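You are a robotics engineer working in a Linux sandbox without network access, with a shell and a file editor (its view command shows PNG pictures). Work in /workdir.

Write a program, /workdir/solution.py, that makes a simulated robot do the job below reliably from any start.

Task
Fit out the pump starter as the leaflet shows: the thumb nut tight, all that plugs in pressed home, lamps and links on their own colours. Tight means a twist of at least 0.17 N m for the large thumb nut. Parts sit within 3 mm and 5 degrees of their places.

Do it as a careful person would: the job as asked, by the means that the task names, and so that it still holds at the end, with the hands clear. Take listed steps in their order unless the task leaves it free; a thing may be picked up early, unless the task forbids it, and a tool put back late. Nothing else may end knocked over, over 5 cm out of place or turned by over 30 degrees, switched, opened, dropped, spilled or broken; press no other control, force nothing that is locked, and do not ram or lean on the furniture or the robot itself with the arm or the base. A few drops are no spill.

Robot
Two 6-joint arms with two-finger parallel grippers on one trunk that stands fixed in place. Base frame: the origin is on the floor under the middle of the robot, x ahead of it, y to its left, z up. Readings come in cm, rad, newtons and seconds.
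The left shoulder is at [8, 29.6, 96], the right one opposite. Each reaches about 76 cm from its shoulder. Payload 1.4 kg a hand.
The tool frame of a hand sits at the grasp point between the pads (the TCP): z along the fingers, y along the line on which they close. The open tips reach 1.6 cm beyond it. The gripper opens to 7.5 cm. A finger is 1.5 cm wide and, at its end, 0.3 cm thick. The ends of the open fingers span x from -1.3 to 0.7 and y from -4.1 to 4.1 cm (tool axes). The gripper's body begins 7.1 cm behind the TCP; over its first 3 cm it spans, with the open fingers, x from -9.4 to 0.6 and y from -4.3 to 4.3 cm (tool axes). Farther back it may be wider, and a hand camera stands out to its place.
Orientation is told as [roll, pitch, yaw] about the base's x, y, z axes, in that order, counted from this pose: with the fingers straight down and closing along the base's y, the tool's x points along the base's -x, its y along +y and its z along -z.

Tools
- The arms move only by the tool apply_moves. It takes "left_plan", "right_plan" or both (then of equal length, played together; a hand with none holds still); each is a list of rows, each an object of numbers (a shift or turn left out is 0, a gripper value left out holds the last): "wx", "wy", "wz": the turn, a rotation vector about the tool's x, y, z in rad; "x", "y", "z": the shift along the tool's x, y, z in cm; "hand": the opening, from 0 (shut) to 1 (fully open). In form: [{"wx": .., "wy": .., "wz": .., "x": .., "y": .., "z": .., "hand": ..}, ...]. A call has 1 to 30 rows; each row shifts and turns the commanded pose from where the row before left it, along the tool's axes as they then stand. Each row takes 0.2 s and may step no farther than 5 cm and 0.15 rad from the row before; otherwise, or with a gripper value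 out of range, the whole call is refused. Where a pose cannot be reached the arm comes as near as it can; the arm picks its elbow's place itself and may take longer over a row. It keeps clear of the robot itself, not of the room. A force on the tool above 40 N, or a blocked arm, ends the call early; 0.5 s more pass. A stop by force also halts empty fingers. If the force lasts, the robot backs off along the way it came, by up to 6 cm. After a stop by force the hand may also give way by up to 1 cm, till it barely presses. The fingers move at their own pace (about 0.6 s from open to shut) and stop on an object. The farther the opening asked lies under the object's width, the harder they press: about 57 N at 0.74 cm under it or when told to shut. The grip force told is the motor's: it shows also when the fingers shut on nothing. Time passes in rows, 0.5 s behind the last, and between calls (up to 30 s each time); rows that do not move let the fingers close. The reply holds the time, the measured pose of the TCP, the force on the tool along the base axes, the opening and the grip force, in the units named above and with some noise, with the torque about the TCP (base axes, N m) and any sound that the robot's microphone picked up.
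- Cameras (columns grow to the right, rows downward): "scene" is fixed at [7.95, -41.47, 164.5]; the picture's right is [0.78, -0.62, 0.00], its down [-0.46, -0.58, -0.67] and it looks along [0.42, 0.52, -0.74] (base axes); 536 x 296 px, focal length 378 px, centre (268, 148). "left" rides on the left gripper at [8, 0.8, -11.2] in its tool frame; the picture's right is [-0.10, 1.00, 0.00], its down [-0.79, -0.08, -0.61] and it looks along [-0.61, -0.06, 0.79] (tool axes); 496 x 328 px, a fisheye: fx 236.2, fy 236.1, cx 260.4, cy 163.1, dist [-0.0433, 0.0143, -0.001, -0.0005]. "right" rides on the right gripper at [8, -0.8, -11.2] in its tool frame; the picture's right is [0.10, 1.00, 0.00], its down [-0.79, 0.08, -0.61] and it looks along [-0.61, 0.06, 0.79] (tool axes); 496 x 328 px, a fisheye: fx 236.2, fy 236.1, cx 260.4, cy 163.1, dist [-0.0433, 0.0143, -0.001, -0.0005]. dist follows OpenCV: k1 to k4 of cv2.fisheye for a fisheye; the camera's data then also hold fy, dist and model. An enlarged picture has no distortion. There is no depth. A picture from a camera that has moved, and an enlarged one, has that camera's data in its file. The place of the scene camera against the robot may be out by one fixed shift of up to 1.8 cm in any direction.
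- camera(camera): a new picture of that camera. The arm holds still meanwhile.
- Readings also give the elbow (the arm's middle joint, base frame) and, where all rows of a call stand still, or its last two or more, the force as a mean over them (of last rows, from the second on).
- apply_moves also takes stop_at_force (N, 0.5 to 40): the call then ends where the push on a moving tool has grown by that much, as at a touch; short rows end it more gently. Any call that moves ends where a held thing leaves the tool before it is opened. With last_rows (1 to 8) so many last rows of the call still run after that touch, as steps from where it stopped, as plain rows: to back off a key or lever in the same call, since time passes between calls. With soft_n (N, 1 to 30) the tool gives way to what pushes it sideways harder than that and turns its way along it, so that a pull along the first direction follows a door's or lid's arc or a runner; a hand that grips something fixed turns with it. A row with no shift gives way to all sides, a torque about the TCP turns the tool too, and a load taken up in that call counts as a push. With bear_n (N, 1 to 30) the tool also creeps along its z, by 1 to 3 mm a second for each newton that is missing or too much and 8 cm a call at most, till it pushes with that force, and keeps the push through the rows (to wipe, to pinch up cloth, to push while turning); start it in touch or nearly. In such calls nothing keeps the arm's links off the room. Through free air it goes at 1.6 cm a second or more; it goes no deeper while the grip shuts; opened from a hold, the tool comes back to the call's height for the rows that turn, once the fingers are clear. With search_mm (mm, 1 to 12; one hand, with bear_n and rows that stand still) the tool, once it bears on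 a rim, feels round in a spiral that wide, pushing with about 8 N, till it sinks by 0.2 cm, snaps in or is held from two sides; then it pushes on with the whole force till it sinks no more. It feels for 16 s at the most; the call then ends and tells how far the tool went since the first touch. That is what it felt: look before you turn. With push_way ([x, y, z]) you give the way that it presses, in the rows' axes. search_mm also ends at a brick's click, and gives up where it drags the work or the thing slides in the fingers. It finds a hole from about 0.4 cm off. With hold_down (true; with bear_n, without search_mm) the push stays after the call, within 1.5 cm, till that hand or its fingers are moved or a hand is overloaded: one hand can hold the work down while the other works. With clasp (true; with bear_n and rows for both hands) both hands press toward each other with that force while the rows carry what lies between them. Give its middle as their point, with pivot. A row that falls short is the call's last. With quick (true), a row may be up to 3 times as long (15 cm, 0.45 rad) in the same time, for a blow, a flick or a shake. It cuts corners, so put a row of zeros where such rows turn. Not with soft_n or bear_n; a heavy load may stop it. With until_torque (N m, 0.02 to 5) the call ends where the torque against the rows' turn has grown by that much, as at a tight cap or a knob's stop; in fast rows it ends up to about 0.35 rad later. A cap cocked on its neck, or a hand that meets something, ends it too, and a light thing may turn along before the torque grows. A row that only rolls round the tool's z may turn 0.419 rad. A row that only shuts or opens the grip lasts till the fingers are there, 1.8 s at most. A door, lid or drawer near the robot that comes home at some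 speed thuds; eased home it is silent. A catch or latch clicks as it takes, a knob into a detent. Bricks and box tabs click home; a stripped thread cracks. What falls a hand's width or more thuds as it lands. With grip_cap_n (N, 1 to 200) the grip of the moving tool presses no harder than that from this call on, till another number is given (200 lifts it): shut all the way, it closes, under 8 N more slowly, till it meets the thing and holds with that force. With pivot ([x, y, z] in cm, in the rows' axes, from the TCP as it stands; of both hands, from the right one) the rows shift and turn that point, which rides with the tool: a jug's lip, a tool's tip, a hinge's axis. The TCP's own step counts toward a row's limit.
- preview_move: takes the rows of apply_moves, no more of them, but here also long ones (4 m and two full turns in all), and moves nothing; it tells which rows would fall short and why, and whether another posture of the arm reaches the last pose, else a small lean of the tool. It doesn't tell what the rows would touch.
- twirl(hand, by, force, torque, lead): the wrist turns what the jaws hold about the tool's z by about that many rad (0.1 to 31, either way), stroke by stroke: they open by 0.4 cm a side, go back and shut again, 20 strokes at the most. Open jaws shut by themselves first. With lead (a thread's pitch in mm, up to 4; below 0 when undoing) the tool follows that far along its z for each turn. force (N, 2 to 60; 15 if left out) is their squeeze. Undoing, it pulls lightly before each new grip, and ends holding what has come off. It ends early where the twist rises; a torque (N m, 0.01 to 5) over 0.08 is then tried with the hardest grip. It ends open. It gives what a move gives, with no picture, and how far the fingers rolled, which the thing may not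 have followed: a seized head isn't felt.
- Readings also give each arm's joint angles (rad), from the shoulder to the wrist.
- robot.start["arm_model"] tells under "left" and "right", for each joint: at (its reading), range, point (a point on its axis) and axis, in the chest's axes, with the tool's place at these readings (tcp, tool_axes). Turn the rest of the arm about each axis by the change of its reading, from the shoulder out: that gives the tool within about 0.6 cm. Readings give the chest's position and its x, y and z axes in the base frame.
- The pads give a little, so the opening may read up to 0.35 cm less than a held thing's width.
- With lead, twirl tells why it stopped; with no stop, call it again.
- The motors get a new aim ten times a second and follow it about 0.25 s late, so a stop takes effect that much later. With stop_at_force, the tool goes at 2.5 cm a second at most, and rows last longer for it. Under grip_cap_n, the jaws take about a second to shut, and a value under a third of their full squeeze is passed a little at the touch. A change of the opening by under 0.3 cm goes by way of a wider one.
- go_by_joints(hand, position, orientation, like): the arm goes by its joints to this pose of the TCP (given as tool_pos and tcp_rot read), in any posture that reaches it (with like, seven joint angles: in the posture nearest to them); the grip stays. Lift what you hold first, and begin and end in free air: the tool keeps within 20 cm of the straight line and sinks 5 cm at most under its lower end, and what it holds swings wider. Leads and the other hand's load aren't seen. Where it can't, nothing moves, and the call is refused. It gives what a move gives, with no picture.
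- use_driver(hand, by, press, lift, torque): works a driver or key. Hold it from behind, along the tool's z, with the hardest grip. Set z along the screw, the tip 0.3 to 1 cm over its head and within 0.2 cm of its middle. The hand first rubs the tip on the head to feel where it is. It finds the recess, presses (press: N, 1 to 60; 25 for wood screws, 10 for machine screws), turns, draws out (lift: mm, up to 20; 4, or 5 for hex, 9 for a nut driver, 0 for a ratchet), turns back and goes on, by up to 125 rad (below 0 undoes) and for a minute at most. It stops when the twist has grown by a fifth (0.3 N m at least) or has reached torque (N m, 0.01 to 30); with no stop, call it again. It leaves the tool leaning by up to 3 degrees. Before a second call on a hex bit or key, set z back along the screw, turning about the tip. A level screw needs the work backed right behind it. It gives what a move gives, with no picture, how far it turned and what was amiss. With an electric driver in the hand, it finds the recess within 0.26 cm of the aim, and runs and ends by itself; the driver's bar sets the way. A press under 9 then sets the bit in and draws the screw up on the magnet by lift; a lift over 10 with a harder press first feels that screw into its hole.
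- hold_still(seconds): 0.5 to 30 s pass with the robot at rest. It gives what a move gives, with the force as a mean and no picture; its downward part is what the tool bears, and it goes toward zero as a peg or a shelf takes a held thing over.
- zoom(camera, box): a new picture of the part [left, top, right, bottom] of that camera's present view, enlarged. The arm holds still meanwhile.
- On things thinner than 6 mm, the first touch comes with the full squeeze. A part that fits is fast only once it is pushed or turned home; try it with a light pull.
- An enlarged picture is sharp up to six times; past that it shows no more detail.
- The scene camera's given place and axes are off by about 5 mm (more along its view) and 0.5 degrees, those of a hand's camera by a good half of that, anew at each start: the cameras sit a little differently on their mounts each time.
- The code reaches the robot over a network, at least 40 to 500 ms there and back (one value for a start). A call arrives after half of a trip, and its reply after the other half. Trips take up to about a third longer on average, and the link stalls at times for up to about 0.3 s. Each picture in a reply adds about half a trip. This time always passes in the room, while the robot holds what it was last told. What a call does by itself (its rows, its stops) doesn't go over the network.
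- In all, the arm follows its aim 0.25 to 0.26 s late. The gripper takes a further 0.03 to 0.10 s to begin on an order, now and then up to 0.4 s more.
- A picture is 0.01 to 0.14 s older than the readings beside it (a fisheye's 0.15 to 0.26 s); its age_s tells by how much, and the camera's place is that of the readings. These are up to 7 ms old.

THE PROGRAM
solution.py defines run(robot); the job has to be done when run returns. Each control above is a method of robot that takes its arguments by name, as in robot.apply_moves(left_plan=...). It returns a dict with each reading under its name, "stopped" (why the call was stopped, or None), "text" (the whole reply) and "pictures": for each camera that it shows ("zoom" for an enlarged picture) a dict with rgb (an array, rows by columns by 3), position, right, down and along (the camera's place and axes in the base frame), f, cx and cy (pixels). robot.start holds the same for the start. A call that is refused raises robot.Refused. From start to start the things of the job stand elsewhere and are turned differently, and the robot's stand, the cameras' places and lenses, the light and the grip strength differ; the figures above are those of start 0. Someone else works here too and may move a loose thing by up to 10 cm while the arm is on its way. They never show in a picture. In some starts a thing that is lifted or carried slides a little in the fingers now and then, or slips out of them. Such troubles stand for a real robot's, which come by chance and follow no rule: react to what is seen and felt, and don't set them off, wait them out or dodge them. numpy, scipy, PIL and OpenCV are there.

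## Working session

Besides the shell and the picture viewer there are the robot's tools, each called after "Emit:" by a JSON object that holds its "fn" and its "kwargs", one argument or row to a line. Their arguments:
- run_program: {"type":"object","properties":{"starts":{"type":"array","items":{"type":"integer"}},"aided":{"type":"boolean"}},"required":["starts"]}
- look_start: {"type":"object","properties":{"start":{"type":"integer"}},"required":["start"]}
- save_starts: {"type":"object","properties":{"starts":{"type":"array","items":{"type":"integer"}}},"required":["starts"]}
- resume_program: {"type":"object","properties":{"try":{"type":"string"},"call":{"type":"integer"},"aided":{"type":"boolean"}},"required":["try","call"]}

Start 0 reads:
clock: 0.0
left_tool_pos: [31.71, 23.36, 99.65]
left_tcp_rot: [-0.005, 0.0, 0.0]
left_force: [-0.2, -0.1, -0.1]
left_torque: [0.01, 0.03, 0.0]
left_width: 7.49
left_grip_force: 0.0
left_joint angles: [0.213, 0.136, 0.0, 1.614, 1.389, 1.566, 0.213]
left_elbow: [11.45, 28.68, 122.53]
right_tool_pos: [29.11, -41.45, 99.24]
right_tcp_rot: [-0.007, 0.007, -0.002]
right_force: [-0.1, -0.2, -0.2]
right_torque: [0.01, -0.01, 0.02]
right_width: 7.51
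right_grip_force: 0.1
right_joint angles: [-0.389, 0.103, 0.0, 1.67, 1.374, 1.58, -0.387]
right_elbow: [10.26, -31.86, 122.32]
chest position: [-0.02, 0.01, 95.99]
chest axes: [[1.0, 0.0, 0.0], [0.0, 1.0, 0.0], [0.0, 0.0, 1.0]]
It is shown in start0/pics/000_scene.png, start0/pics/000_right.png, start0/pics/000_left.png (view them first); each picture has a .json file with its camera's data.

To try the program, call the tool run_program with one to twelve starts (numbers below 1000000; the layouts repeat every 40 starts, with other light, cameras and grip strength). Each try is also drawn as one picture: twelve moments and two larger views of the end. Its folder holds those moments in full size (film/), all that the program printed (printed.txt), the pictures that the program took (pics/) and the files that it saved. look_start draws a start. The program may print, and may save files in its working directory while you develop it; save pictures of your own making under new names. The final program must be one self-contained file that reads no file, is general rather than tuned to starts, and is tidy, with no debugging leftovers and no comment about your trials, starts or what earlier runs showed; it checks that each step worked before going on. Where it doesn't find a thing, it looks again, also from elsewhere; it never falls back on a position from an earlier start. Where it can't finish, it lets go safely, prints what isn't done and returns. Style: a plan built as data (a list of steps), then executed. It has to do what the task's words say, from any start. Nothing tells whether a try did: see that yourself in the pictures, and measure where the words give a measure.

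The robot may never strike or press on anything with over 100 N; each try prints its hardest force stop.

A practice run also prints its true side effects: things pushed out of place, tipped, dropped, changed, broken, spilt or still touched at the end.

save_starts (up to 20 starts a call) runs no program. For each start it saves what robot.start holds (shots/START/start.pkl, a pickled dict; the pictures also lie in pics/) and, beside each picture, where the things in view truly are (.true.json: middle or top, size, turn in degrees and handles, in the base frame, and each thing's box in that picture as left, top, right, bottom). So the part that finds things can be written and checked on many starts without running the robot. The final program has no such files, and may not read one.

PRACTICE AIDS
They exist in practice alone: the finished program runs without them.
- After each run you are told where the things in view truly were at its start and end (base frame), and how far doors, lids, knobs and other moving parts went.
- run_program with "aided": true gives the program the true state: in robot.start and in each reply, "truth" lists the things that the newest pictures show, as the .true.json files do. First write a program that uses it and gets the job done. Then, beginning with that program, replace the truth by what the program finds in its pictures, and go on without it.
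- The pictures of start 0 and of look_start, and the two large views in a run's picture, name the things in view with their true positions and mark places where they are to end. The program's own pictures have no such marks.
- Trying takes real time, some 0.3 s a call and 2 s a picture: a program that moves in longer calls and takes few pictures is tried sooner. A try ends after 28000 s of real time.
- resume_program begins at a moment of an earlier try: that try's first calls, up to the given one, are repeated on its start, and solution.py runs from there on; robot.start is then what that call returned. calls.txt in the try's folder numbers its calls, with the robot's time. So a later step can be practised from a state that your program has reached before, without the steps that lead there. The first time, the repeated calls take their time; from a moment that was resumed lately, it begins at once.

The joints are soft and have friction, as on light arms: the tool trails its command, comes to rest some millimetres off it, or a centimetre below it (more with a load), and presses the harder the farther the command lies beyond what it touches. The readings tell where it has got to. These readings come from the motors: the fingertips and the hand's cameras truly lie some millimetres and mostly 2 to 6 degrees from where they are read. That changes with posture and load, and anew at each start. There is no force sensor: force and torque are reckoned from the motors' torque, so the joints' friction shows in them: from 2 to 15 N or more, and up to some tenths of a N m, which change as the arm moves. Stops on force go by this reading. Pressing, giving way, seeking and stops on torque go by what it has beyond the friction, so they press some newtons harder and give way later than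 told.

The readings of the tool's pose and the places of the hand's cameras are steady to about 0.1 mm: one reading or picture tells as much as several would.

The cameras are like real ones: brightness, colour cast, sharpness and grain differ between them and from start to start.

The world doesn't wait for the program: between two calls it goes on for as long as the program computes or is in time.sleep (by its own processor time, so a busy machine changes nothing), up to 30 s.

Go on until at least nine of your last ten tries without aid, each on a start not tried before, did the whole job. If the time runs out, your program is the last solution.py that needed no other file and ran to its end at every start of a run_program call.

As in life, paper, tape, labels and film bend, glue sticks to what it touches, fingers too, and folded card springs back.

```bash
cd /workdir; ls -laR . | head -50; cat start0/pics/*.json; nproc; free -g
```

```text
.:
total 16
drwxr-xr-x  4 agent agent 4096 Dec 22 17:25 .
drwxr-xr-x 22 root  root  4096 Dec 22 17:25 ..
drwxr-xr-x  2 agent agent 4096 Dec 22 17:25 pics
drwxr-xr-x  3 agent agent 4096 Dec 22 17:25 start0

./pics:
total 8
drwxr-xr-x 2 agent agent 4096 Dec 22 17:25 .
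drwxr-xr-x 4 agent agent 4096 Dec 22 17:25 ..

./start0:
total 12
drwxr-xr-x 3 agent agent 4096 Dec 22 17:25 .
drwxr-xr-x 4 agent agent 4096 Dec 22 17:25 ..
drwxr-xr-x 2 agent agent 4096 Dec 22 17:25 pics

./start0/pics:
total 732
drwxr-xr-x 2 agent agent   4096 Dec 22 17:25 .
drwxr-xr-x 3 agent agent   4096 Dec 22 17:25 ..
-rw-r--r-- 1 agent agent    274 Jan  1  1970 000_left.json
-rw-r--r-- 1 agent agent 229489 Jan  1  1970 000_left.png
-rw-r--r-- 1 agent agent    272 Jan  1  1970 000_right.json
-rw-r--r-- 1 agent agent 232461 Jan  1  1970 000_right.png
-rw-r--r-- 1 agent agent    193 Jan  1  1970 000_scene.json
-rw-r--r-- 1 agent agent 259541 Jan  1  1970 000_scene.png
{"position": [23.65, 24.2, 110.66], "right": [0.0964, 0.9954, -0.0067], "down": [0.7872, -0.0721, 0.6125], "along": [0.6091, -0.0644, -0.7905], "f": 236.2, "cx": 260.4, "cy": 163.1, "fy": 236.1, "dist": [-0.0433, 0.0143, -0.001, -0.0005], "model": "fisheye", "age_s": 0.197}{"position": [21.18, -42.07, 110.5], "right": [-0.0969, 0.9952, -0.0063], "down": [0.7918, 0.081, 0.6053], "along": [0.603, 0.0537, -0.7959], "f": 236.2, "cx": 260.4, "cy": 163.1, "fy": 236.1, "dist": [-0.0433, 0.0143, -0.001, -0.0005], "model": "fisheye", "age_s": 0.237}{"position": [7.95, -41.47, 164.5], "right": [0.7819, -0.6234, 0.0], "down": [-0.4626, -0.5802, -0.6704], "along": [0.4179, 0.5241, -0.742], "f": 378.2, "cx": 268.0, "cy": 148.0, "age_s": 0.12}2
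               total        used        free      shared  buff/cache   available
Mem:               3           0           3           0           0           3
Swap:              0           0           0
```

View /workdir/start0/pics/000_scene.png

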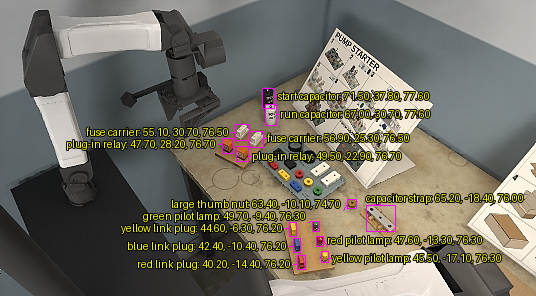

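View /workdir/start0/pics/000_right.png

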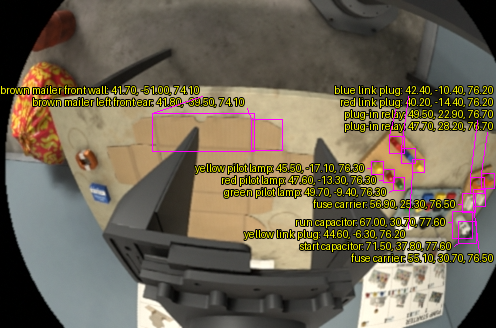

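View /workdir/start0/pics/000_left.png

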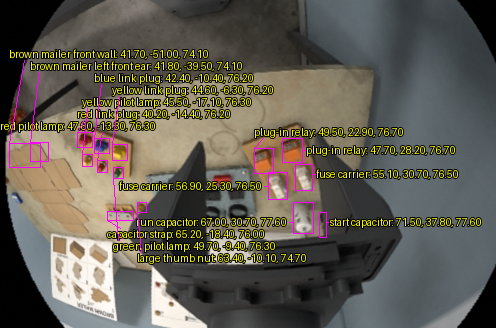

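Emit:
{"fn": "save_starts", "kwargs": {
  "starts": [0,1,2,3,4,5,6,7,8,9,10,11,12,13,14,15,16,17,18,19]
}}

```text
shots/0: start.pkl, pics/000_scene.true.json, pics/000_right.true.json, pics/000_left.true.json
shots/1: start.pkl, pics/000_scene.true.json, pics/000_right.true.json, pics/000_left.true.json
shots/2: start.pkl, pics/000_scene.true.json, pics/000_right.true.json, pics/000_left.true.json
shots/3: start.pkl, pics/000_scene.true.json, pics/000_right.true.json, pics/000_left.true.json
shots/4: start.pkl, pics/000_scene.true.json, pics/000_right.true.json, pics/000_left.true.json
shots/5: start.pkl, pics/000_scene.true.json, pics/000_right.true.json, pics/000_left.true.json
shots/6: start.pkl, pics/000_scene.true.json, pics/000_right.true.json, pics/000_left.true.json
shots/7: start.pkl, pics/000_scene.true.json, pics/000_right.true.json, pics/000_left.true.json
shots/8: start.pkl, pics/000_scene.true.json, pics/000_right.true.json, pics/000_left.true.json
shots/9: start.pkl, pics/000_scene.true.json, pics/000_right.true.json, pics/000_left.true.json
shots/10: start.pkl, pics/000_scene.true.json, pics/000_right.true.json, pics/000_left.true.json
shots/11: start.pkl, pics/000_scene.true.json, pics/000_right.true.json, pics/000_left.true.json
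shots/12: start.pkl, pics/000_scene.true.json, pics/000_right.true.json, pics/000_left.true.json
shots/13: start.pkl, pics/000_scene.true.json, pics/000_right.true.json, pics/000_left.true.json
shots/14: start.pkl, pics/000_scene.true.json, pics/000_right.true.json, pics/000_left.true.json
shots/15: start.pkl, pics/000_scene.true.json, pics/000_right.true.json, pics/000_left.true.json
shots/16: start.pkl, pics/000_scene.true.json, pics/000_right.true.json, pics/000_left.true.json
shots/17: start.pkl, pics/000_scene.true.json, pics/000_right.true.json, pics/000_left.true.json
shots/18: start.pkl, pics/000_scene.true.json, pics/000_right.true.json, pics/000_left.true.json
shots/19: start.pkl, pics/000_scene.true.json, pics/000_right.true.json, pics/000_left.true.json
```

```bash
cd /workdir; ls -R shots | head -30; cat shots/0/pics/*scene*.true.json; python3 -c "
import pickle
d=pickle.load(open('shots/0/start.pkl','rb'))
for k,v in d.items():
    if k=='pictures':
        for c,p in v.items(): print(c,{a:(b.shape if a=='rgb' else b) for a,b in p.items()})
    else: print(k,v)
"; python3 -V; pip list 2>/dev/null
```

```text
shots:
0
1
10
11
12
13
14
15
16
17
18
19
2
3
4
5
6
7
8
9

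shots/0:
pics
start.pkl

shots/0/pics:
000_left.json
000_left.png
000_left.true.json
{"time_s": 0.0, "things": [{"name": "start capacitor", "centre": [71.5, 37.8, 77.6], "size": [4.0, 4.0, 7.3], "yaw": -73.0, "tilt": 0, "foot_top_z": [74.0, 81.3], "box": [262, 88, 274, 108]}, {"name": "run capacitor", "centre": [67.0, 30.7, 77.6], "size": [3.5, 3.5, 7.3], "yaw": -89.0, "tilt": 0, "foot_top_z": [74.0, 81.3], "box": [265, 104, 276, 125]}, {"name": "capacitor strap", "centre": [65.2, -18.4, 76.0], "size": [8.8, 2.2, 0.6], "yaw": -92.0, "tilt": 0, "foot_top_z": [75.7, 76.3], "box": [366, 205, 395, 231]}, {"name": "fuse carrier", "centre": [55.1, 30.7, 76.5], "size": [2.2, 5.0, 3.9], "yaw": -71.0, "tilt": 0, "foot_top_z": [74.5, 78.4], "box": [235, 124, 249, 140]}, {"name": "plug-in relay", "centre": [47.7, 28.2, 76.7], "size": [2.8, 2.2, 4.4], "yaw": -71.0, "tilt": 0, "foot_top_z": [74.5, 78.9], "box": [222, 138, 233, 153]}, {"name": "fuse carrier", "centre": [56.9, 25.3, 76.5], "size": [2.2, 5.0, 3.9], "yaw": -71.0, "tilt": 0, "foot_top_z": [74.5, 78.4], "box": [249, 131, 263, 147]}, {"name": "plug-in relay", "centre": [49.5, 22.9, 76.7], "size": [2.8, 2.2, 4.4], "yaw": -71.0, "tilt": 0, "foot_top_z": [74.5, 78.9], "box": [236, 146, 248, 161]}, {"name": "red pilot lamp", "centre": [47.6, -13.3, 76.3], "size": [1.8, 1.8, 3.6], "yaw": -119.0, "tilt": 0, "foot_top_z": [74.5, 78.1], "box": [316, 236, 323, 246]}, {"name": "red link plug", "centre": [40.2, -14.4, 76.2], "size": [3.0, 1.2, 3.3], "yaw": -119.0, "tilt": 0, "foot_top_z": [74.5, 77.8], "box": [297, 255, 305, 269]}, {"name": "yellow pilot lamp", "centre": [45.5, -17.1, 76.3], "size": [1.8, 1.8, 3.6], "yaw": -119.0, "tilt": 0, "foot_top_z": [74.5, 78.1], "box": [321, 251, 328, 262]}, {"name": "yellow link plug", "centre":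 [44.6, -6.3, 76.2], "size": [3.0, 1.2, 3.3], "yaw": -119.0, "tilt": 0, "foot_top_z": [74.5, 77.8], "box": [289, 222, 296, 236]}, {"name": "green pilot lamp", "centre": [49.7, -9.4, 76.3], "size": [1.8, 1.8, 3.6], "yaw": -119.0, "tilt": 0, "foot_top_z": [74.5, 78.1], "box": [312, 221, 319, 231]}, {"name": "blue link plug", "centre": [42.4, -10.4, 76.2], "size": [3.0, 1.2, 3.3], "yaw": -119.0, "tilt": 0, "foot_top_z": [74.5, 77.8], "box": [293, 238, 300, 252]}, {"name": "large thumb nut", "centre": [63.4, -10.1, 74.7], "size": [2.4, 2.4, 1.4], "yaw": -114.0, "tilt": 0, "foot_top_z": [74.0, 75.4], "box": [347, 199, 356, 208]}, {"name": "brown mailer left front ear", "centre": [41.8, -39.5, 74.1], "handles": [[42.2, -37.6, 74.1]], "moves": "turns", "axis": [1.0, 0.0, 0.0], "pivot": [41.6, -42.0, 74.1], "now": -0.0, "shut_open": [90.0, 0.0]}, {"name": "brown mailer front wall", "centre": [41.7, -51.0, 74.1], "moves": "turns", "axis": [0.0, 1.0, 0.0], "pivot": [44.9, -51.0, 74.1], "now": 0.0, "shut_open": [90.0, 0.0]}]}stopped None
text clock: 0.0
left_tool_pos: [31.71, 23.36, 99.65]
left_tcp_rot: [-0.005, 0.0, 0.0]
left_force: [-0.2, -0.1, -0.1]
left_torque: [0.01, 0.03, 0.0]
left_width: 7.49
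left_grip_force: 0.0
left_joint angles: [0.213, 0.136, 0.0, 1.614, 1.389, 1.566, 0.213]
left_elbow: [11.45, 28.68, 122.53]
right_tool_pos: [29.11, -41.45, 99.24]
right_tcp_rot: [-0.007, 0.007, -0.002]
right_force: [-0.1, -0.2, -0.2]
right_torque: [0.01, -0.01, 0.02]
right_width: 7.51
right_grip_force: 0.1
right_joint angles: [-0.389, 0.103, 0.0, 1.67, 1.374, 1.58, -0.387]
right_elbow: [10.26, -31.86, 122.32]
chest position: [-0.02, 0.01, 95.99]
chest axes: [[1.0, 0.0, 0.0], [0.0, 1.0, 0.0], [0.0, 0.0, 1.0]]
clock 0.0
left_tool_pos [31.71, 23.36, 99.65]
left_tcp_rot [-0.005, 0.0, 0.0]
left_force [-0.2, -0.1, -0.1]
left_torque [0.01, 0.03, 0.0]
left_width 7.49
left_grip_force 0.0
left_joint angles [0.213, 0.136, 0.0, 1.614, 1.389, 1.566, 0.213]
left_elbow [11.45, 28.68, 122.53]
right_tool_pos [29.11, -41.45, 99.24]
right_tcp_rot [-0.007, 0.007, -0.002]
right_force [-0.1, -0.2, -0.2]
right_torque [0.01, -0.01, 0.02]
right_width 7.51
right_grip_force 0.1
right_joint angles [-0.389, 0.103, 0.0, 1.67, 1.374, 1.58, -0.387]
right_elbow [10.26, -31.86, 122.32]
chest position [-0.02, 0.01, 95.99]
chest axes [[1.0, 0.0, 0.0], [0.0, 1.0, 0.0], [0.0, 0.0, 1.0]]
scene {'position': array([  7.95, -41.47, 164.5 ]), 'right': array([ 0.7819, -0.6234,  0.    ]), 'down': array([-0.4626, -0.5802, -0.6704]), 'along': array([ 0.4179,  0.5241, -0.742 ]), 'f': 378.2, 'cx': 268.0, 'cy': 148.0, 'age_s': 0.12, 'rgb': (296, 536, 3)}
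right {'position': array([ 21.18, -42.07, 110.5 ]), 'right': array([-0.0969,  0.9952, -0.0063]), 'down': array([0.7918, 0.081 , 0.6053]), 'along': array([ 0.603 ,  0.0537, -0.7959]), 'f': 236.2, 'cx': 260.4, 'cy': 163.1, 'fy': 236.1, 'dist': array([-0.0433,  0.0143, -0.001 , -0.0005]), 'model': 'fisheye', 'age_s': 0.237, 'rgb': (328, 496, 3)}
left {'position': array([ 23.65,  24.2 , 110.66]), 'right': array([ 0.0964,  0.9954, -0.0067]), 'down': array([ 0.7872, -0.0721,  0.6125]), 'along': array([ 0.6091, -0.0644, -0.7905]), 'f': 236.2, 'cx': 260.4, 'cy': 163.1, 'fy': 236.1, 'dist': array([-0.0433,  0.0143, -0.001 , -0.0005]), 'model': 'fisheye', 'age_s': 0.197, 'rgb': (328, 496, 3)}
arm_model {'left': {'at': [0.2138, 0.13683, 0.0, 1.61373, 1.38946, 1.56504, 0.2131], 'range': [[-2.58309, 3.01942], [-1.53589, 2.05949], [0.0, 0.0], [0.03491, 3.05433], [-1.53589, 1.53589], [0.03491, 3.10669], [-2.05949, 2.05949]], 'point': [[6.0, 30.0, -4.09], [7.95, 29.57, 0.0], [7.95, 29.57, 0.0], [11.47, 28.81, 26.15], [36.08, 23.47, 27.68], [39.95, 22.63, 20.28], [36.09, 23.45, 16.75]], 'axis': [[0.0, 0.0, -1.0], [0.2121, 0.9772, 0.0], [0.0, 0.0, 0.0], [0.2121, 0.9772, 0.0], [0.2121, 0.9772, 0.0], [0.9772, -0.2121, 0.0016], [-0.0003, 0.0059, 1.0]], 'slides': [False, False, False, False, False, False, False], 'tcp': [31.7, 23.37, 3.64], 'tool_axes': [[-1.0, 0.0006, -0.0003], [0.0006, 1.0, -0.0059], [0.0003, -0.0059, -1.0]]}, 'right': {'at': [-0.38973, 0.10315, 0.0, 1.66958, 1.37357, 1.5797, -0.38746], 'range': [[-2.58309, 3.01942], [-1.53589, 2.05949], [0.0, 0.0], [0.03491, 3.05433], [-1.53589, 1.53589], [0.03491, 3.10669], [-2.05949, 2.05949]], 'point': [[6.0, -30.0, -4.09], [7.85, -30.76, 0.0], [7.85, -30.76, 0.0], [10.37, -31.79, 26.26], [33.68, -41.37, 27.23], [37.3, -42.86, 19.81], [33.62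, -41.38, 16.3]], 'axis': [[0.0, 0.0, 1.0], [0.3799, 0.925, 0.0], [0.0, 0.0, 0.0], [0.3799, 0.925, 0.0], [0.3799, 0.925, 0.0], [-0.925, 0.3799, 0.0046], [-0.0076, -0.0064, -1.0]], 'slides': [False, False, False, False, False, False, False], 'tcp': [29.12, -41.45, 3.23], 'tool_axes': [[-1.0, 0.0023, 0.0076], [0.0023, 1.0, -0.0064], [-0.0076, -0.0064, -1.0]]}}
Python 3.13.15
```

Emit:
{"fn": "save_starts", "kwargs": {
  "starts": [20,21,22,23,24,25,26,27,28,29,30,31,32,33,34,35,36,37,38,39]
}}

```text
shots/20: start.pkl, pics/000_scene.true.json, pics/000_right.true.json, pics/000_left.true.json
shots/21: start.pkl, pics/000_scene.true.json, pics/000_right.true.json, pics/000_left.true.json
shots/22: start.pkl, pics/000_scene.true.json, pics/000_right.true.json, pics/000_left.true.json
shots/23: start.pkl, pics/000_scene.true.json, pics/000_right.true.json, pics/000_left.true.json
shots/24: start.pkl, pics/000_scene.true.json, pics/000_right.true.json, pics/000_left.true.json
shots/25: start.pkl, pics/000_scene.true.json, pics/000_right.true.json, pics/000_left.true.json
shots/26: start.pkl, pics/000_scene.true.json, pics/000_right.true.json, pics/000_left.true.json
shots/27: start.pkl, pics/000_scene.true.json, pics/000_right.true.json, pics/000_left.true.json
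shots/28: start.pkl, pics/000_scene.true.json, pics/000_right.true.json, pics/000_left.true.json
shots/29: start.pkl, pics/000_scene.true.json, pics/000_right.true.json, pics/000_left.true.json
shots/30: start.pkl, pics/000_scene.true.json, pics/000_right.true.json, pics/000_left.true.json
shots/31: start.pkl, pics/000_scene.true.json, pics/000_right.true.json, pics/000_left.true.json
shots/32: start.pkl, pics/000_scene.true.json, pics/000_right.true.json, pics/000_left.true.json
shots/33: start.pkl, pics/000_scene.true.json, pics/000_right.true.json, pics/000_left.true.json
shots/34: start.pkl, pics/000_scene.true.json, pics/000_right.true.json, pics/000_left.true.json
shots/35: start.pkl, pics/000_scene.true.json, pics/000_right.true.json, pics/000_left.true.json
shots/36: start.pkl, pics/000_scene.true.json, pics/000_right.true.json, pics/000_left.true.json
shots/37: start.pkl, pics/000_scene.true.json, pics/000_right.true.json, pics/000_left.true.json
shots/38: start.pkl, pics/000_scene.true.json, pics/000_right.true.json, pics/000_left.true.json
shots/39: start.pkl, pics/000_scene.true.json, pics/000_right.true.json, pics/000_left.true.json
```

```bash
cd /workdir; mkdir -p v; python3 -c "
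import numpy, scipy, cv2, PIL
print(numpy.__version__, scipy.__version__, cv2.__version__, PIL.__version__)
import pickle, numpy as np
from PIL import Image
ims=[pickle.load(open(f'shots/{i}/start.pkl','rb'))['pictures']['scene']['rgb'] for i in range(20)]
print([i.shape for i in ims])
for k in range(2):
  W=Image.new('RGB',(536*3,296*3))
  for j in range(9):
    W.paste(Image.fromarray(ims[k*9+j]),((j%3)*536,(j//3)*296))
  W.save(f'v/sc{k}.png')
"; python3 -c "import matplotlib; print(matplotlib.__version__)"; python3 -c "import torch"; python3 -c "import sklearn"; which gcc g++ cc
```

```text
2.3.5 1.16.1 4.12.0 12.3.0
[(296, 536, 3), (296, 536, 3), (296, 536, 3), (296, 536, 3), (296, 536, 3), (296, 536, 3), (296, 536, 3), (296, 536, 3), (296, 536, 3), (296, 536, 3), (296, 536, 3), (296, 536, 3), (296, 536, 3), (296, 536, 3), (296, 536, 3), (296, 536, 3), (296, 536, 3), (296, 536, 3), (296, 536, 3), (296, 536, 3)]Traceback (most recent call last):
  File "<string>", line 1, in <module>
    import matplotlib; print(matplotlib.__version__)
    ^^^^^^^^^^^^^^^^^
ModuleNotFoundError: No module named 'matplotlib'
Traceback (most recent call last):
  File "<string>", line 1, in <module>
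    import torch
ModuleNotFoundError: No module named 'torch'
Traceback (most recent call last):
  File "<string>", line 1, in <module>
    import sklearn
ModuleNotFoundError: No module named 'sklearn'
which: no gcc in (/usr/local/sbin:/usr/local/bin:/usr/sbin:/usr/bin:/sbin:/bin)
which: no g++ in (/usr/local/sbin:/usr/local/bin:/usr/sbin:/usr/bin:/sbin:/bin)
which: no cc in (/usr/local/sbin:/usr/local/bin:/usr/sbin:/usr/bin:/sbin:/bin)
```

View /workdir/v/sc0.png

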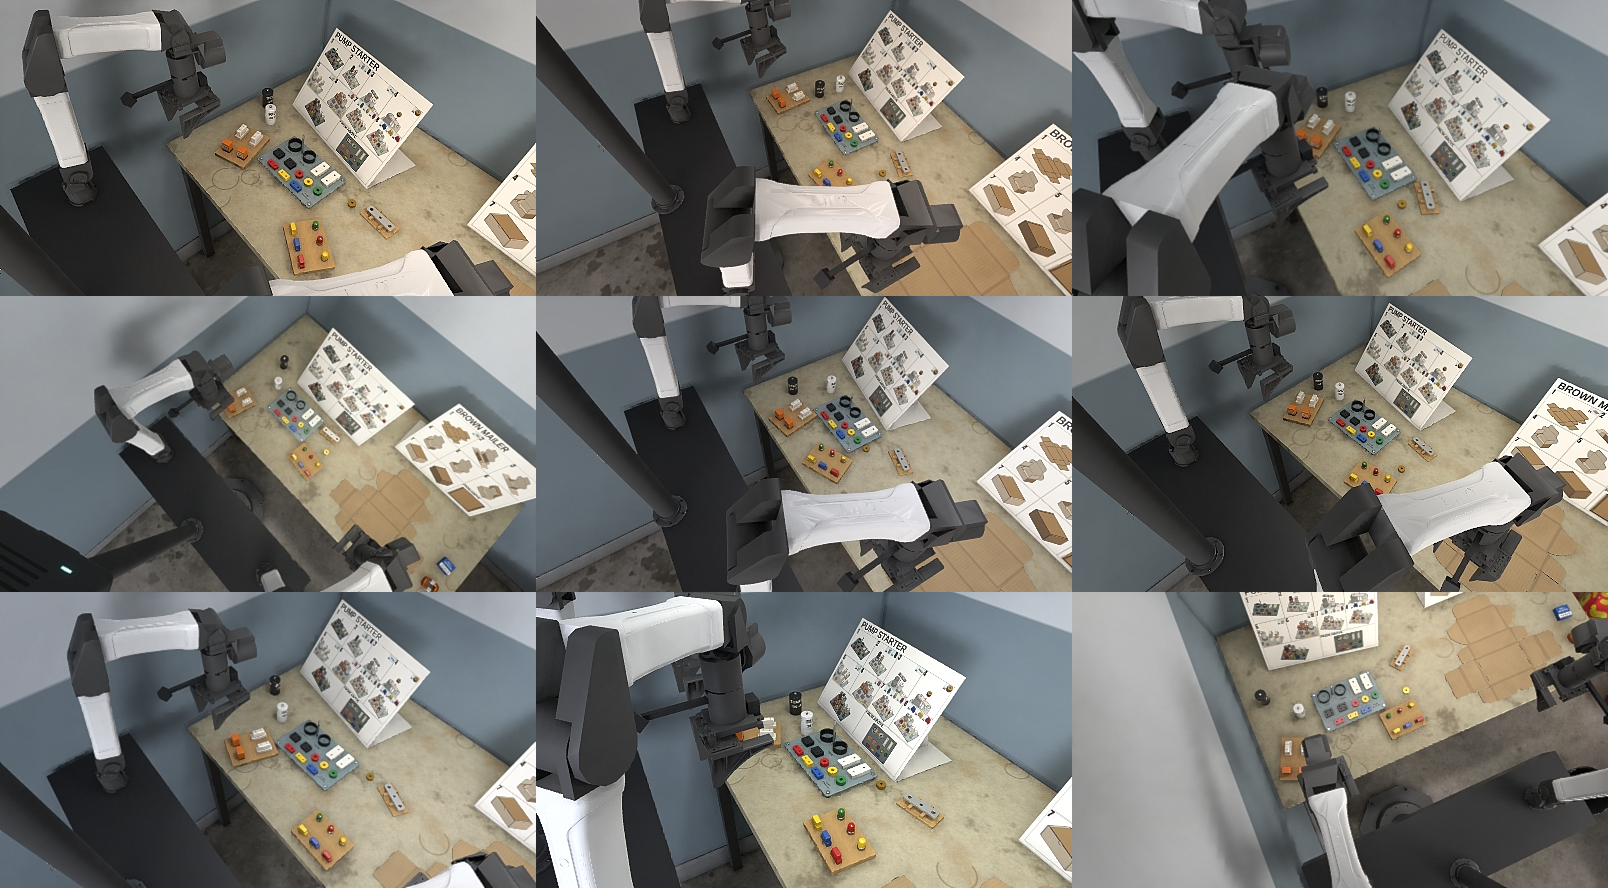

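```bash
cd /workdir; python3 -c "
import json,pickle
for i in range(40):
    T={}
    for c in ['scene','left','right']:
        for t in json.load(open(f'shots/{i}/pics/000_{c}.true.json'))['things']:
            T[(t['name'],tuple(t['centre']))]=t
    d=pickle.load(open(f'shots/{i}/start.pkl','rb'))
    print(i, d['pictures']['scene']['position'], d['left_tool_pos'], d['right_tool_pos'])
    s=''
    for (n,c),t in sorted(T.items()):
        if 'mailer' in n: continue
        s+='%s(%.0f,%.0f,%.1f|%s) '%(''.join(w[:2] for w in n.split()),c[0],c[1],c[2],int(t.get('yaw',999)))
    print('   ',s)
" | cut -c1-480 | head -40
```

```text
0 [  7.95 -41.47 164.5 ] [31.71, 23.36, 99.65] [29.11, -41.45, 99.24]
    bllipl(42,-10,76.2|-119) cast(65,-18,76.0|-92) fuca(55,31,76.5|-71) fuca(57,25,76.5|-71) grpila(50,-9,76.3|-119) lathnu(63,-10,74.7|-114) plre(48,28,76.7|-71) plre(50,23,76.7|-71) relipl(40,-14,76.2|-119) repila(48,-13,76.3|-119) ruca(67,31,77.6|-89) stca(72,38,77.6|-73) yelipl(45,-6,76.2|-119) yepila(46,-17,76.3|-119) 
1 [ 14.31 -48.85 161.38] [33.46, 26.28, 99.64] [29.36, -41.09, 99.36]
    bllipl(41,-11,76.2|-77) cast(69,-16,76.0|-108) fubl(47,31,74.7|-86) fuca(50,34,76.5|-86) fuca(50,29,76.5|-86) grpila(46,-6,76.3|-77) lathnu(61,-16,74.7|-85) plre(42,34,76.7|-86) plre(43,28,76.7|-86) relipl(42,-16,76.2|-77) repila(47,-10,76.3|-77) ruca(69,27,77.6|-87) stca(60,28,77.6|-93) yelipl(40,-7,76.2|-77) yepila(48,-14,76.3|-77) 
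2 [ 24.73 -38.03 151.77] [28.4, 17.16, 99.54] [26.51, -6.14, 99.68]
    bllipl(47,-16,76.2|-86) cast(67,-10,76.0|-115) fubl(49,26,74.7|-55) fuca(51,30,76.5|-55) fuca(54,25,76.5|-55) grpila(52,-11,76.3|-86) labl(50,-16,74.7|-86) lathnu(59,-9,74.7|-105) plre(44,25,76.7|-55) plre(48,21,76.7|-55) relipl(47,-20,76.2|-86) repila(53,-15,76.3|-86) ruca(66,32,77.6|-104) stca(58,38,77.6|-73) yelipl(46,-11,76.2|-86) yepila(53,-20,76.3|-86) 
3 [ 25.04 -11.52 182.62] [29.35, 26.4, 99.59] [29.56, -41.36, 99.51]
    bllipl(45,-11,76.2|-95) cast(65,-10,76.0|-85) fubl(45,31,74.7|-104) fuca(48,28,76.5|-104) fuca(49,33,76.5|-104) grpila(51,-7,76.3|-95) lathnu(58,-14,74.7|-52) plre(40,30,76.7|-104) plre(41,35,76.7|-104) relipl(45,-15,76.2|-95) repila(51,-11,76.3|-95) ruca(64,24,77.6|-66) stca(74,30,77.6|-57) yelipl(46,-6,76.2|-95) yepila(51,-16,76.3|-95) 
4 [  9.68 -46.51 164.78] [31.64, 23.38, 99.66] [29.46, -40.98, 99.3]
    bllipl(42,-4,76.2|-65) cast(66,-16,76.0|-107) fubl(44,20,74.7|-80) fuca(47,24,76.5|-80) fuca(48,18,76.5|-80) grpila(45,2,76.3|-65) lathnu(59,-6,74.7|-124) plre(40,22,76.7|-80) plre(41,17,76.7|-80) relipl(44,-8,76.2|-65) repila(47,-2,76.3|-65) ruca(65,26,77.6|-60) stca(51,33,77.6|-108) yelipl(40,-0,76.2|-65) yepila(49,-6,76.3|-65) 
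5 [  1.57 -37.98 158.33] [30.66, 24.81, 99.6] [29.83, -40.92, 99.33]
    bllipl(41,-10,76.2|-80) cast(67,-14,76.0|-98) fuca(52,34,76.5|-63) fuca(55,29,76.5|-63) grpila(46,-5,76.3|-80) lathnu(55,-14,74.7|-91) plre(45,31,76.7|-63) plre(48,26,76.7|-63) relipl(42,-15,76.2|-80) repila(47,-9,76.3|-80) ruca(65,26,77.6|-96) stca(63,36,77.6|-94) yelipl(40,-6,76.2|-80) yepila(48,-14,76.3|-80) 
6 [  6.84 -34.45 168.46] [32.72, 22.16, 99.65] [29.07, -42.13, 99.33]
    bllipl(39,-14,76.2|-90) cast(66,-18,76.0|-112) fubl(46,23,74.7|-109) fuca(48,19,76.5|-109) fuca(50,24,76.5|-109) grpila(45,-9,76.3|-90) lathnu(67,-9,74.7|-54) plre(41,22,76.7|-109) plre(42,27,76.7|-109) relipl(39,-18,76.2|-90) repila(45,-14,76.3|-90) ruca(62,26,77.6|-71) stca(68,38,77.6|-56) yelipl(39,-9,76.2|-90) yepila(45,-18,76.3|-90) 
7 [ 17.87 -56.5  141.85] [28.88, 16.58, 99.66] [26.25, -7.56, 99.67]
    bllipl(46,-15,76.2|-95) cast(70,-17,76.0|-77) fubl(48,28,74.7|-117) fuca(50,24,76.5|-117) fuca(52,29,76.5|-117) grpila(52,-11,76.3|-95) labl(49,-15,74.7|-95) lathnu(67,-7,74.7|-70) plre(43,27,76.7|-117) plre(45,32,76.7|-117) relipl(45,-20,76.2|-95) repila(52,-15,76.3|-95) ruca(62,22,77.6|-64) stca(64,34,77.6|-103) yelipl(46,-10,76.2|-95) yepila(51,-20,76.3|-95) 
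8 [ 30.74  23.94 180.39] [29.96, 25.67, 99.66] [29.96, -40.14, 99.23]
    bllipl(43,-7,76.2|-88) cast(68,-17,76.0|-54) fuca(51,29,76.5|-114) fuca(53,34,76.5|-114) grpila(49,-2,76.3|-88) lathnu(56,-13,74.7|-93) plre(44,32,76.7|-114) plre(46,38,76.7|-114) relipl(44,-12,76.2|-88) repila(49,-7,76.3|-88) ruca(63,26,77.6|-103) stca(73,36,77.6|-82) yelipl(43,-2,76.2|-88) yepila(50,-11,76.3|-88) 
9 [-54.55 -86.98 192.78] [33.03, 21.69, 99.62] [29.13, -42.1, 101.89]
    bllipl(39,-14,76.2|-93) cast(67,-15,76.0|-125) fubl(49,25,74.7|-62) fuca(51,30,76.5|-62) fuca(54,24,76.5|-62) grpila(45,-10,76.3|-93) lathnu(55,-12,74.7|-121) plre(44,26,76.7|-62) plre(47,21,76.7|-62) relipl(38,-19,76.2|-93) repila(45,-15,76.3|-93) ruca(68,30,77.6|-110) stca(65,36,77.6|-55) yelipl(39,-10,76.2|-93) yepila(44,-19,76.3|-93) 
10 [ 35.17 -44.72 160.44] [28.57, 17.66, 103.29] [26.47, -6.33, 101.95]
    bllipl(42,-12,76.2|-113) cast(67,-17,76.0|-101) fubl(51,31,74.7|-109) fuca(54,27,76.5|-109) fuca(56,32,76.5|-109) grpila(50,-11,76.3|-113) labl(45,-14,74.7|-113) lathnu(58,-10,74.7|-83) plre(46,29,76.7|-109) plre(48,35,76.7|-109) relipl(41,-17,76.2|-113) repila(48,-15,76.3|-113) ruca(66,32,77.6|-104) stca(65,38,77.6|-88) yelipl(44,-8,76.2|-113) yepila(46,-19,76.3|-113) 
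11 [  5.94 -55.85 153.  ] [30.6, 24.73, 99.61] [29.35, -41.27, 99.4]
    bllipl(41,-18,76.2|-76) cast(68,-14,76.0|-90) fuca(54,32,76.5|-93) fuca(54,38,76.5|-93) grpila(46,-12,76.3|-76) lathnu(55,-16,74.7|-67) plre(46,33,76.7|-93) plre(47,38,76.7|-93) relipl(42,-22,76.2|-76) repila(47,-16,76.3|-76) ruca(69,25,77.6|-85) stca(76,34,77.6|-54) yelipl(40,-14,76.2|-76) yepila(48,-21,76.3|-76) 
12 [ 23.07 -20.54 178.74] [30.48, 24.86, 99.63] [28.77, -42.29, 99.41]
    bllipl(46,-19,76.2|-82) cast(67,-18,76.0|-104) fuca(48,24,76.5|-120) fuca(51,28,76.5|-120) grpila(51,-13,76.3|-82) lathnu(60,-13,74.7|-96) plre(42,28,76.7|-120) plre(44,32,76.7|-120) relipl(46,-23,76.2|-82) repila(52,-18,76.3|-82) ruca(70,21,77.6|-103) stca(63,34,77.6|-64) yelipl(45,-14,76.2|-82) yepila(52,-22,76.3|-82) 
13 [ 26.58 -49.97 164.32] [29.31, 26.28, 99.57] [29.69, -40.58, 99.35]
    bllipl(42,-10,76.2|-87) cast(66,-12,76.0|-114) fuca(52,28,76.5|-112) fuca(54,33,76.5|-112) grpila(47,-5,76.3|-87) lathnu(58,-11,74.7|-99) plre(45,31,76.7|-112) plre(47,36,76.7|-112) relipl(42,-14,76.2|-87) repila(48,-9,76.3|-87) ruca(71,25,77.6|-91) stca(66,36,77.6|-58) yelipl(41,-5,76.2|-87) yepila(48,-14,76.3|-87) 
14 [ -4.58 -68.99 223.01] [28.51, 17.29, 101.78] [26.56, -6.64, 99.66]
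    bllipl(45,-16,76.2|-110) cast(69,-18,76.0|-86) fubl(52,27,74.7|-86) fuca(56,30,76.5|-86) fuca(56,25,76.5|-86) grpila(52,-14,76.3|-110) labl(47,-17,74.7|-110) lathnu(67,-7,74.7|-75) plre(48,30,76.7|-86) plre(48,24,76.7|-86) relipl(43,-20,76.2|-110) repila(50,-18,76.3|-110) ruca(67,22,77.6|-81) stca(64,36,77.6|-77) yelipl(46,-12,76.2|-110) yepila(49,-22,76.3|-110) 
15 [ 48.66 -55.94 146.54] [32.89, 21.68, 99.62] [26.34, -6.77, 99.68]
    bllipl(41,-10,76.2|-86) cast(65,-15,76.0|-83) fubl(53,28,74.7|-98) fuca(56,25,76.5|-98) fuca(57,30,76.5|-98) grpila(47,-5,76.3|-86) labl(44,-9,74.7|-86) lathnu(54,-11,74.7|-82) plre(49,26,76.7|-98) plre(49,32,76.7|-98) relipl(42,-14,76.2|-86) repila(47,-9,76.3|-86) ruca(67,27,77.6|-100) stca(65,35,77.6|-90) yelipl(41,-5,76.2|-86) yepila(48,-14,76.3|-86) 
16 [-15.44 -66.6  215.  ] [28.8, 16.7, 103.24] [26.29, -7.74, 99.67]
    bllipl(45,-10,76.2|-126) cast(68,-13,76.0|-82) fubl(45,24,74.7|-75) fuca(48,27,76.5|-75) fuca(49,22,76.5|-75) grpila(52,-10,76.3|-126) labl(47,-12,74.7|-126) lathnu(61,-5,74.7|-102) plre(40,25,76.7|-75) plre(42,20,76.7|-75) relipl(42,-14,76.2|-126) repila(50,-13,76.3|-126) ruca(67,31,77.6|-97) stca(59,32,77.6|-101) yelipl(48,-6,76.2|-126) yepila(47,-17,76.3|-126) 
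17 [ 18.34 -25.32 181.44] [33.06, 22.04, 99.69] [28.4, -43.35, 101.77]
    bllipl(46,-16,76.2|-98) cast(71,-10,76.0|-82) fubl(45,18,74.7|-94) fuca(48,14,76.5|-94) fuca(49,20,76.5|-94) grpila(52,-12,76.3|-98) lathnu(63,-16,74.7|-103) plre(40,15,76.7|-94) plre(41,21,76.7|-94) relipl(45,-20,76.2|-98) repila(52,-16,76.3|-98) ruca(69,28,77.6|-98) stca(57,36,77.6|-107) yelipl(46,-11,76.2|-98) yepila(51,-21,76.3|-98) 
18 [ 18.9  -59.29 133.09] [32.32, 22.58, 99.62] [27.02, -3.28, 99.7]
    bllipl(44,-19,76.2|-71) cast(67,-14,76.0|-116) fubl(53,28,74.7|-92) fuca(56,26,76.5|-92) fuca(56,31,76.5|-92) grpila(48,-13,76.3|-71) labl(46,-18,74.7|-71) lathnu(57,-11,74.7|-93) plre(48,26,76.7|-92) plre(49,31,76.7|-92) relipl(45,-23,76.2|-71) repila(49,-17,76.3|-71) ruca(66,31,77.6|-86) stca(66,38,77.6|-102) yelipl(42,-14,76.2|-71) yepila(51,-21,76.3|-71) 
19 [ 37.34 -58.98 158.39] [29.78, 25.77, 99.62] [29.8, -40.12, 99.25]
    bllipl(44,-8,76.2|-86) cast(66,-10,76.0|-108) fuca(49,29,76.5|-106) fuca(50,34,76.5|-106) grpila(50,-3,76.3|-86) lathnu(57,-10,74.7|-105) plre(41,31,76.7|-106) plre(43,36,76.7|-106) relipl(44,-12,76.2|-86) repila(50,-7,76.3|-86) ruca(60,25,77.6|-104) stca(64,35,77.6|-98) yelipl(44,-3,76.2|-86) yepila(50,-12,76.3|-86) 
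```

```bash
cd /workdir; cat > solution.py <<'E'
import pickle
def run(robot):
    print([a for a in dir(robot) if not a.startswith('_')])
    out=[]
    for box in ([285,20,445,195],[310,25,400,100],[295,70,385,140],[350,70,440,140],[320,120,410,190],[255,130,350,210],[210,85,295,170],[275,190,410,285]):
        r=robot.zoom(camera='scene',box=box)
        print(r['text']); print({k:(v if k!='rgb' else v.shape) for k,v in r['pictures']['zoom'].items()})
    r=robot.camera(camera='left'); print(r['text']); print(r.keys())
    r=robot.zoom(camera='left',box=[150,100,350,250]); print(r['text'])
    print({k:(v if k!='rgb' else v.shape) for k,v in r['pictures']['zoom'].items()})
    print(r.get('truth'))
E
```

```text
(no output)
```

Emit:
{"fn": "run_program", "kwargs": {
  "starts": [0],
  "aided": true
}}

```text
start 0: the program ran to its end; ended at 3 s after 10 calls; force stops 0; side effects: none; picture: runs/003_start0/film.png
truly, at the start (base frame, cm): start capacitor middle [71.5, 37.8, 77.6], turned -73.0 degrees; run capacitor middle [67.0, 30.7, 77.6], turned -89.0 degrees; capacitor strap middle [65.2, -18.4, 76.0], turned -92.0 degrees; fuse carrier middle [55.1, 30.7, 76.5], turned -71.0 degrees; plug-in relay middle [47.7, 28.2, 76.7], turned -71.0 degrees; fuse carrier middle [56.9, 25.3, 76.5], turned -71.0 degrees; plug-in relay middle [49.5, 22.9, 76.7], turned -71.0 degrees; red pilot lamp middle [47.6, -13.3, 76.3], turned -119.0 degrees; red link plug middle [40.2, -14.4, 76.2], turned -119.0 degrees; yellow pilot lamp middle [45.5, -17.1, 76.3], turned -119.0 degrees; yellow link plug middle [44.6, -6.3, 76.2], turned -119.0 degrees; green pilot lamp middle [49.7, -9.4, 76.3], turned -119.0 degrees; blue link plug middle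 [42.4, -10.4, 76.2], turned -119.0 degrees; large thumb nut middle [63.4, -10.1, 74.7], turned -114.0 degrees; brown mailer left front ear middle [41.8, -39.5, 74.1], turned to -0.0 degrees (shut 90.0, open 0.0); brown mailer front wall middle [41.7, -51.0, 74.1], turned to 0.0 degrees (shut 90.0, open 0.0)
truly, at the end (base frame, cm): start capacitor middle [71.5, 37.8, 77.6], turned -73.0 degrees; run capacitor middle [67.0, 30.7, 77.6], turned -89.0 degrees; capacitor strap middle [65.2, -18.4, 76.0], turned -92.0 degrees; fuse carrier middle [55.1, 30.7, 76.5], turned -71.0 degrees; plug-in relay middle [47.7, 28.2, 76.7], turned -71.0 degrees; fuse carrier middle [56.9, 25.3, 76.5], turned -71.0 degrees; plug-in relay middle [49.5, 22.9, 76.7], turned -71.0 degrees; red pilot lamp middle [47.6, -13.3, 76.3], turned -119.0 degrees; red link plug middle [40.2, -14.4, 76.2], turned -119.0 degrees; yellow pilot lamp middle [45.5, -17.1, 76.3], turned -119.0 degrees; yellow link plug middle [44.6, -6.3, 76.2], turned -119.0 degrees; green pilot lamp middle [49.7, -9.4, 76.3], turned -119.0 degrees; blue link plug middle [42.4, -10.4, 76.2], turned -119.0 degrees; large thumb nut middle [63.4, -10.1, 74.7], turned -114.0 degrees; brown mailer left front ear middle [41.8, -39.5, 74.1], turned to -0.0 degrees (shut 90.0, open 0.0); brown mailer front wall middle [41.7, -51.0, 74.1], turned to 0.0 degrees (shut 90.0, open 0.0)
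truly, parts that move: brown mailer left front ear turns from 90 (shut) to 0 (open) degrees: -0 at the start, -0 to -0 on the way, -0 at the end; brown mailer front wall turns from 90 (shut) to 0 (open) degrees: 0 at the start, 0 to 0 on the way, 0 at the end
0.9954, -0.0069]), 'down': array([ 0.7872, -0.0717,  0.6125]), 'along': array([ 0.6091, -0.0643, -0.7905]), 'f': 513.3, 'cx': 277.7, 'cy': 215.6, 'age_s': 0.19, 'rgb': (496, 496, 3)}
[{'name': 'start capacitor', 'centre': [71.5, 37.8, 77.6], 'size': [4.0, 4.0, 7.3], 'yaw': -73.0, 'tilt': 0, 'foot_top_z': [74.0, 81.3]}, {'name': 'run capacitor', 'centre': [67.0, 30.7, 77.6], 'size': [3.5, 3.5, 7.3], 'yaw': -89.0, 'tilt': 0, 'foot_top_z': [74.0, 81.3]}, {'name': 'capacitor strap', 'centre': [65.2, -18.4, 76.0], 'size': [8.8, 2.2, 0.6], 'yaw': -92.0, 'tilt': 0, 'foot_top_z': [75.7, 76.3]}, {'name': 'fuse carrier', 'centre': [55.1, 30.7, 76.5], 'size': [2.2, 5.0, 3.9], 'yaw': -71.0, 'tilt': 0, 'foot_top_z': [74.5, 78.4]}, {'name': 'plug-in relay', 'centre': [47.7, 28.2, 76.7], 'size': [2.8, 2.2, 4.4], 'yaw': -71.0, 'tilt': 0, 'foot_top_z': [74.5, 78.9]}, {'name': 'fuse carrier', 'centre': [56.9, 25.3, 76.5], 'size': [2.2, 5.0, 3.9], 'yaw': -71.0, 'tilt': 0, 'foot_top_z': [74.5, 78.4]}, {'name': 'plug-in relay', 'centre': [49.5, 22.9, 76.7], 'size': [2.8, 2.2, 4.4], 'yaw': -71.0, 'tilt': 0, 'foot_top_z': [74.5, 78.9]}, {'name': 'red pilot lamp', 'centre': [47.6, -13.3, 76.3], 'size': [1.8, 1.8, 3.6], 'yaw': -119.0, 'tilt': 0, 'foot_top_z': [74.5, 78.1]}, {'name': 'red link plug', 'centre': [40.2, -14.4, 76.2], 'size': [3.0, 1.2, 3.3], 'yaw': -119.0, 'tilt': 0, 'foot_top_z': [74.5, 77.8]}, {'name': 'yellow pilot lamp', 'centre': [45.5, -17.1, 76.3], 'size': [1.8, 1.8, 3.6], 'yaw': -119.0, 'tilt': 0, 'foot_top_z': [74.5,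 78.1]}, {'name': 'yellow link plug', 'centre': [44.6, -6.3, 76.2], 'size': [3.0, 1.2, 3.3], 'yaw': -119.0, 'tilt': 0, 'foot_top_z': [74.5, 77.8]}, {'name': 'green pilot lamp', 'centre': [49.7, -9.4, 76.3], 'size': [1.8, 1.8, 3.6], 'yaw': -119.0, 'tilt': 0, 'foot_top_z': [74.5, 78.1]}, {'name': 'blue link plug', 'centre': [42.4, -10.4, 76.2], 'size': [3.0, 1.2, 3.3], 'yaw': -119.0, 'tilt': 0, 'foot_top_z': [74.5, 77.8]}, {'name': 'large thumb nut', 'centre': [63.4, -10.1, 74.7], 'size': [2.4, 2.4, 1.4], 'yaw': -114.0, 'tilt': 0, 'foot_top_z': [74.0, 75.4]}, {'name': 'brown mailer left front ear', 'centre': [41.8, -39.5, 74.1], 'handles': [[42.2, -37.6, 74.1]], 'moves': 'turns', 'axis': [1.0, 0.0, 0.0], 'pivot': [41.6, -42.0, 74.1], 'now': -0.0, 'shut_open': [90.0, 0.0]}, {'name': 'brown mailer front wall', 'centre': [41.7, -51.0, 74.1], 'moves': 'turns', 'axis': [0.0, 1.0, 0.0], 'pivot': [44.9, -51.0, 74.1], 'now': 0.0, 'shut_open': [90.0, 0.0]}]
```

```bash
cd /workdir; ls -R runs/003_start0; cat runs/003_start0/calls.txt; head -c 3500 runs/003_start0/printed.txt
```

```text
runs/003_start0:
calls.txt
film
film.png
pics
printed.txt
solution.py

runs/003_start0/film:
00_0s.png
01_0s.png
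02_0s.png
03_0s.png
04_0s.png
05_0s.png
06_3s.png
07_3s.png
08_3s.png
09_3s.png
10_3s.png
11_3s.png

runs/003_start0/pics:
000_left.json
000_left.png
000_right.json
000_right.png
000_scene.json
000_scene.png
001_zoom.json
001_zoom.png
002_zoom.json
002_zoom.png
003_zoom.json
003_zoom.png
004_zoom.json
004_zoom.png
005_zoom.json
005_zoom.png
006_zoom.json
006_zoom.png
007_zoom.json
007_zoom.png
008_zoom.json
008_zoom.png
009_left.json
009_left.png
010_zoom.json
010_zoom.png
1 0.1 s zoom
2 0.4 s zoom
3 0.7 s zoom
4 1.0 s zoom
5 1.3 s zoom
6 1.6 s zoom
7 1.9 s zoom
8 2.2 s zoom
9 2.5 s camera
10 2.8 s zoom
['Refused', 'start']
1.69 times; it has an f, cx and cy of its own
{'position': array([  7.95, -41.47, 164.5 ]), 'right': array([ 0.7819, -0.6234,  0.    ]), 'down': array([-0.4626, -0.5802, -0.6704]), 'along': array([ 0.4179,  0.5241, -0.742 ]), 'f': 639.7, 'cx': 103.9, 'cy': 216.5, 'age_s': 0.106, 'rgb': (296, 536, 3)}
3.95 times; it has an f, cx and cy of its own
{'position': array([  7.95, -41.47, 164.5 ]), 'right': array([ 0.7819, -0.6234,  0.    ]), 'down': array([-0.4626, -0.5802, -0.6704]), 'along': array([ 0.4179,  0.5241, -0.742 ]), 'f': 1492.7, 'cx': -75.4, 'cy': 485.4, 'age_s': 0.106, 'rgb': (296, 536, 3)}
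4.23 times; it has an f, cx and cy of its own
{'position': array([  7.95, -41.47, 164.5 ]), 'right': array([ 0.7819, -0.6234,  0.    ]), 'down': array([-0.4626, -0.5802, -0.6704]), 'along': array([ 0.4179,  0.5241, -0.742 ]), 'f': 1599.4, 'cx': -36.5, 'cy': 329.8, 'age_s': 0.119, 'rgb': (296, 536, 3)}
4.23 times; it has an f, cx and cy of its own
{'position': array([  7.95, -41.47, 164.5 ]), 'right': array([ 0.7819, -0.6234,  0.    ]), 'down': array([-0.4626, -0.5802, -0.6704]), 'along': array([ 0.4179,  0.5241, -0.742 ]), 'f': 1599.4, 'cx': -269.0, 'cy': 329.8, 'age_s': 0.119, 'rgb': (296, 536, 3)}
4.23 times; it has an f, cx and cy of its own
{'position': array([  7.95, -41.47, 164.5 ]), 'right': array([ 0.7819, -0.6234,  0.    ]), 'down': array([-0.4626, -0.5802, -0.6704]), 'along': array([ 0.4179,  0.5241, -0.742 ]), 'f': 1599.4, 'cx': -142.2, 'cy': 118.4, 'age_s': 0.128, 'rgb': (296, 536, 3)}
3.70 times; it has an f, cx and cy of its own
{'position': array([  7.95, -41.47, 164.5 ]), 'right': array([ 0.7819, -0.6234,  0.    ]), 'down': array([-0.4626, -0.5802, -0.6704]), 'along': array([ 0.4179,  0.5241, -0.742 ]), 'f': 1399.4, 'cx': 140.4, 'cy': 66.6, 'age_s': 0.115, 'rgb': (296, 536, 3)}
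3.48 times; it has an f, cx and cy of its own
{'position': array([  7.95, -41.47, 164.5 ]), 'right': array([ 0.7819, -0.6234,  0.    ]), 'down': array([-0.4626, -0.5802, -0.6704]), 'along': array([ 0.4179,  0.5241, -0.742 ]), 'f': 1317.1, 'cx': 322.0, 'cy': 219.4, 'age_s': 0.104, 'rgb': (296, 536, 3)}
3.12 times; it has an f, cx and cy of its own
{'position': array([  7.95, -41.47, 164.5 ]), 'right': array([ 0.7819, -0.6234,  0.    ]), 'down': array([-0.4626, -0.5802, -0.6704]), 'along': array([ 0.4179,  0.5241, -0.742 ]), 'f': 1178.5, 'cx': 35.9, 'cy': -130.9, 'age_s': 0.134, 'rgb': (296, 536, 3)}
taken
dict_keys(['stopped', 'text', 'taken', 'truth', 'pictures'])
2.17 times; it has an f, cx and cy of its own
{'position': array([ 23.65,  24.21, 110.66]), 'right': array([ 0.096 ,  0.9954, -0.0069]), 'down': array([ 0.7872, -0.0717,  0.6125]), 'along': array([ 0.6091, -0.0643, -0.7905]), 'f': 513.3, 'cx': 277.7, 'cy': 215.6, 'age_s': 0.19, 'rgb': (496, 496, 3)}
[{'name': 'start capacitor', 'centre': [71.5, 37.8, 77.6], 'size': [4.0, 4.0, 7.3], 'yaw': -73.0, 'tilt': 0, 'foot_top_z': [74.0, 81.3]}, {'name': 'run capacitor', 'centre': [67.0, 30.7, 77.6], 'size': [3.5, 3.5, 7.3], 'yaw': -89.0, 'tilt': 0, 'foot_top_z': [74.0, 81.3]}, {'name': 'capacitor strap', 'centre': [65.2, -18.4, 76.0], 'size': [8.8, 2.2, 0.6], 'yaw': -92.0, 'tilt': 0, 'foot_top_z': [75.7, 76.3]}, {'name': 'fuse carrier', 'centre': [55.1, 30.7, 76.5], 'size': [2.2, 5.0, 3.9], 'yaw': -71.0, 'tilt': 0, 'foot_top_z': [74.5, 78.4]}, {'name': 'plug-in relay', 'centre': [47.7, 28.2, 76.7], 'size': [2.8, 2.2, 4.4], 'yaw': -71.0, 'tilt': 0, 'foot_top_z': [74.5, 78.9]}, {'name'
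```

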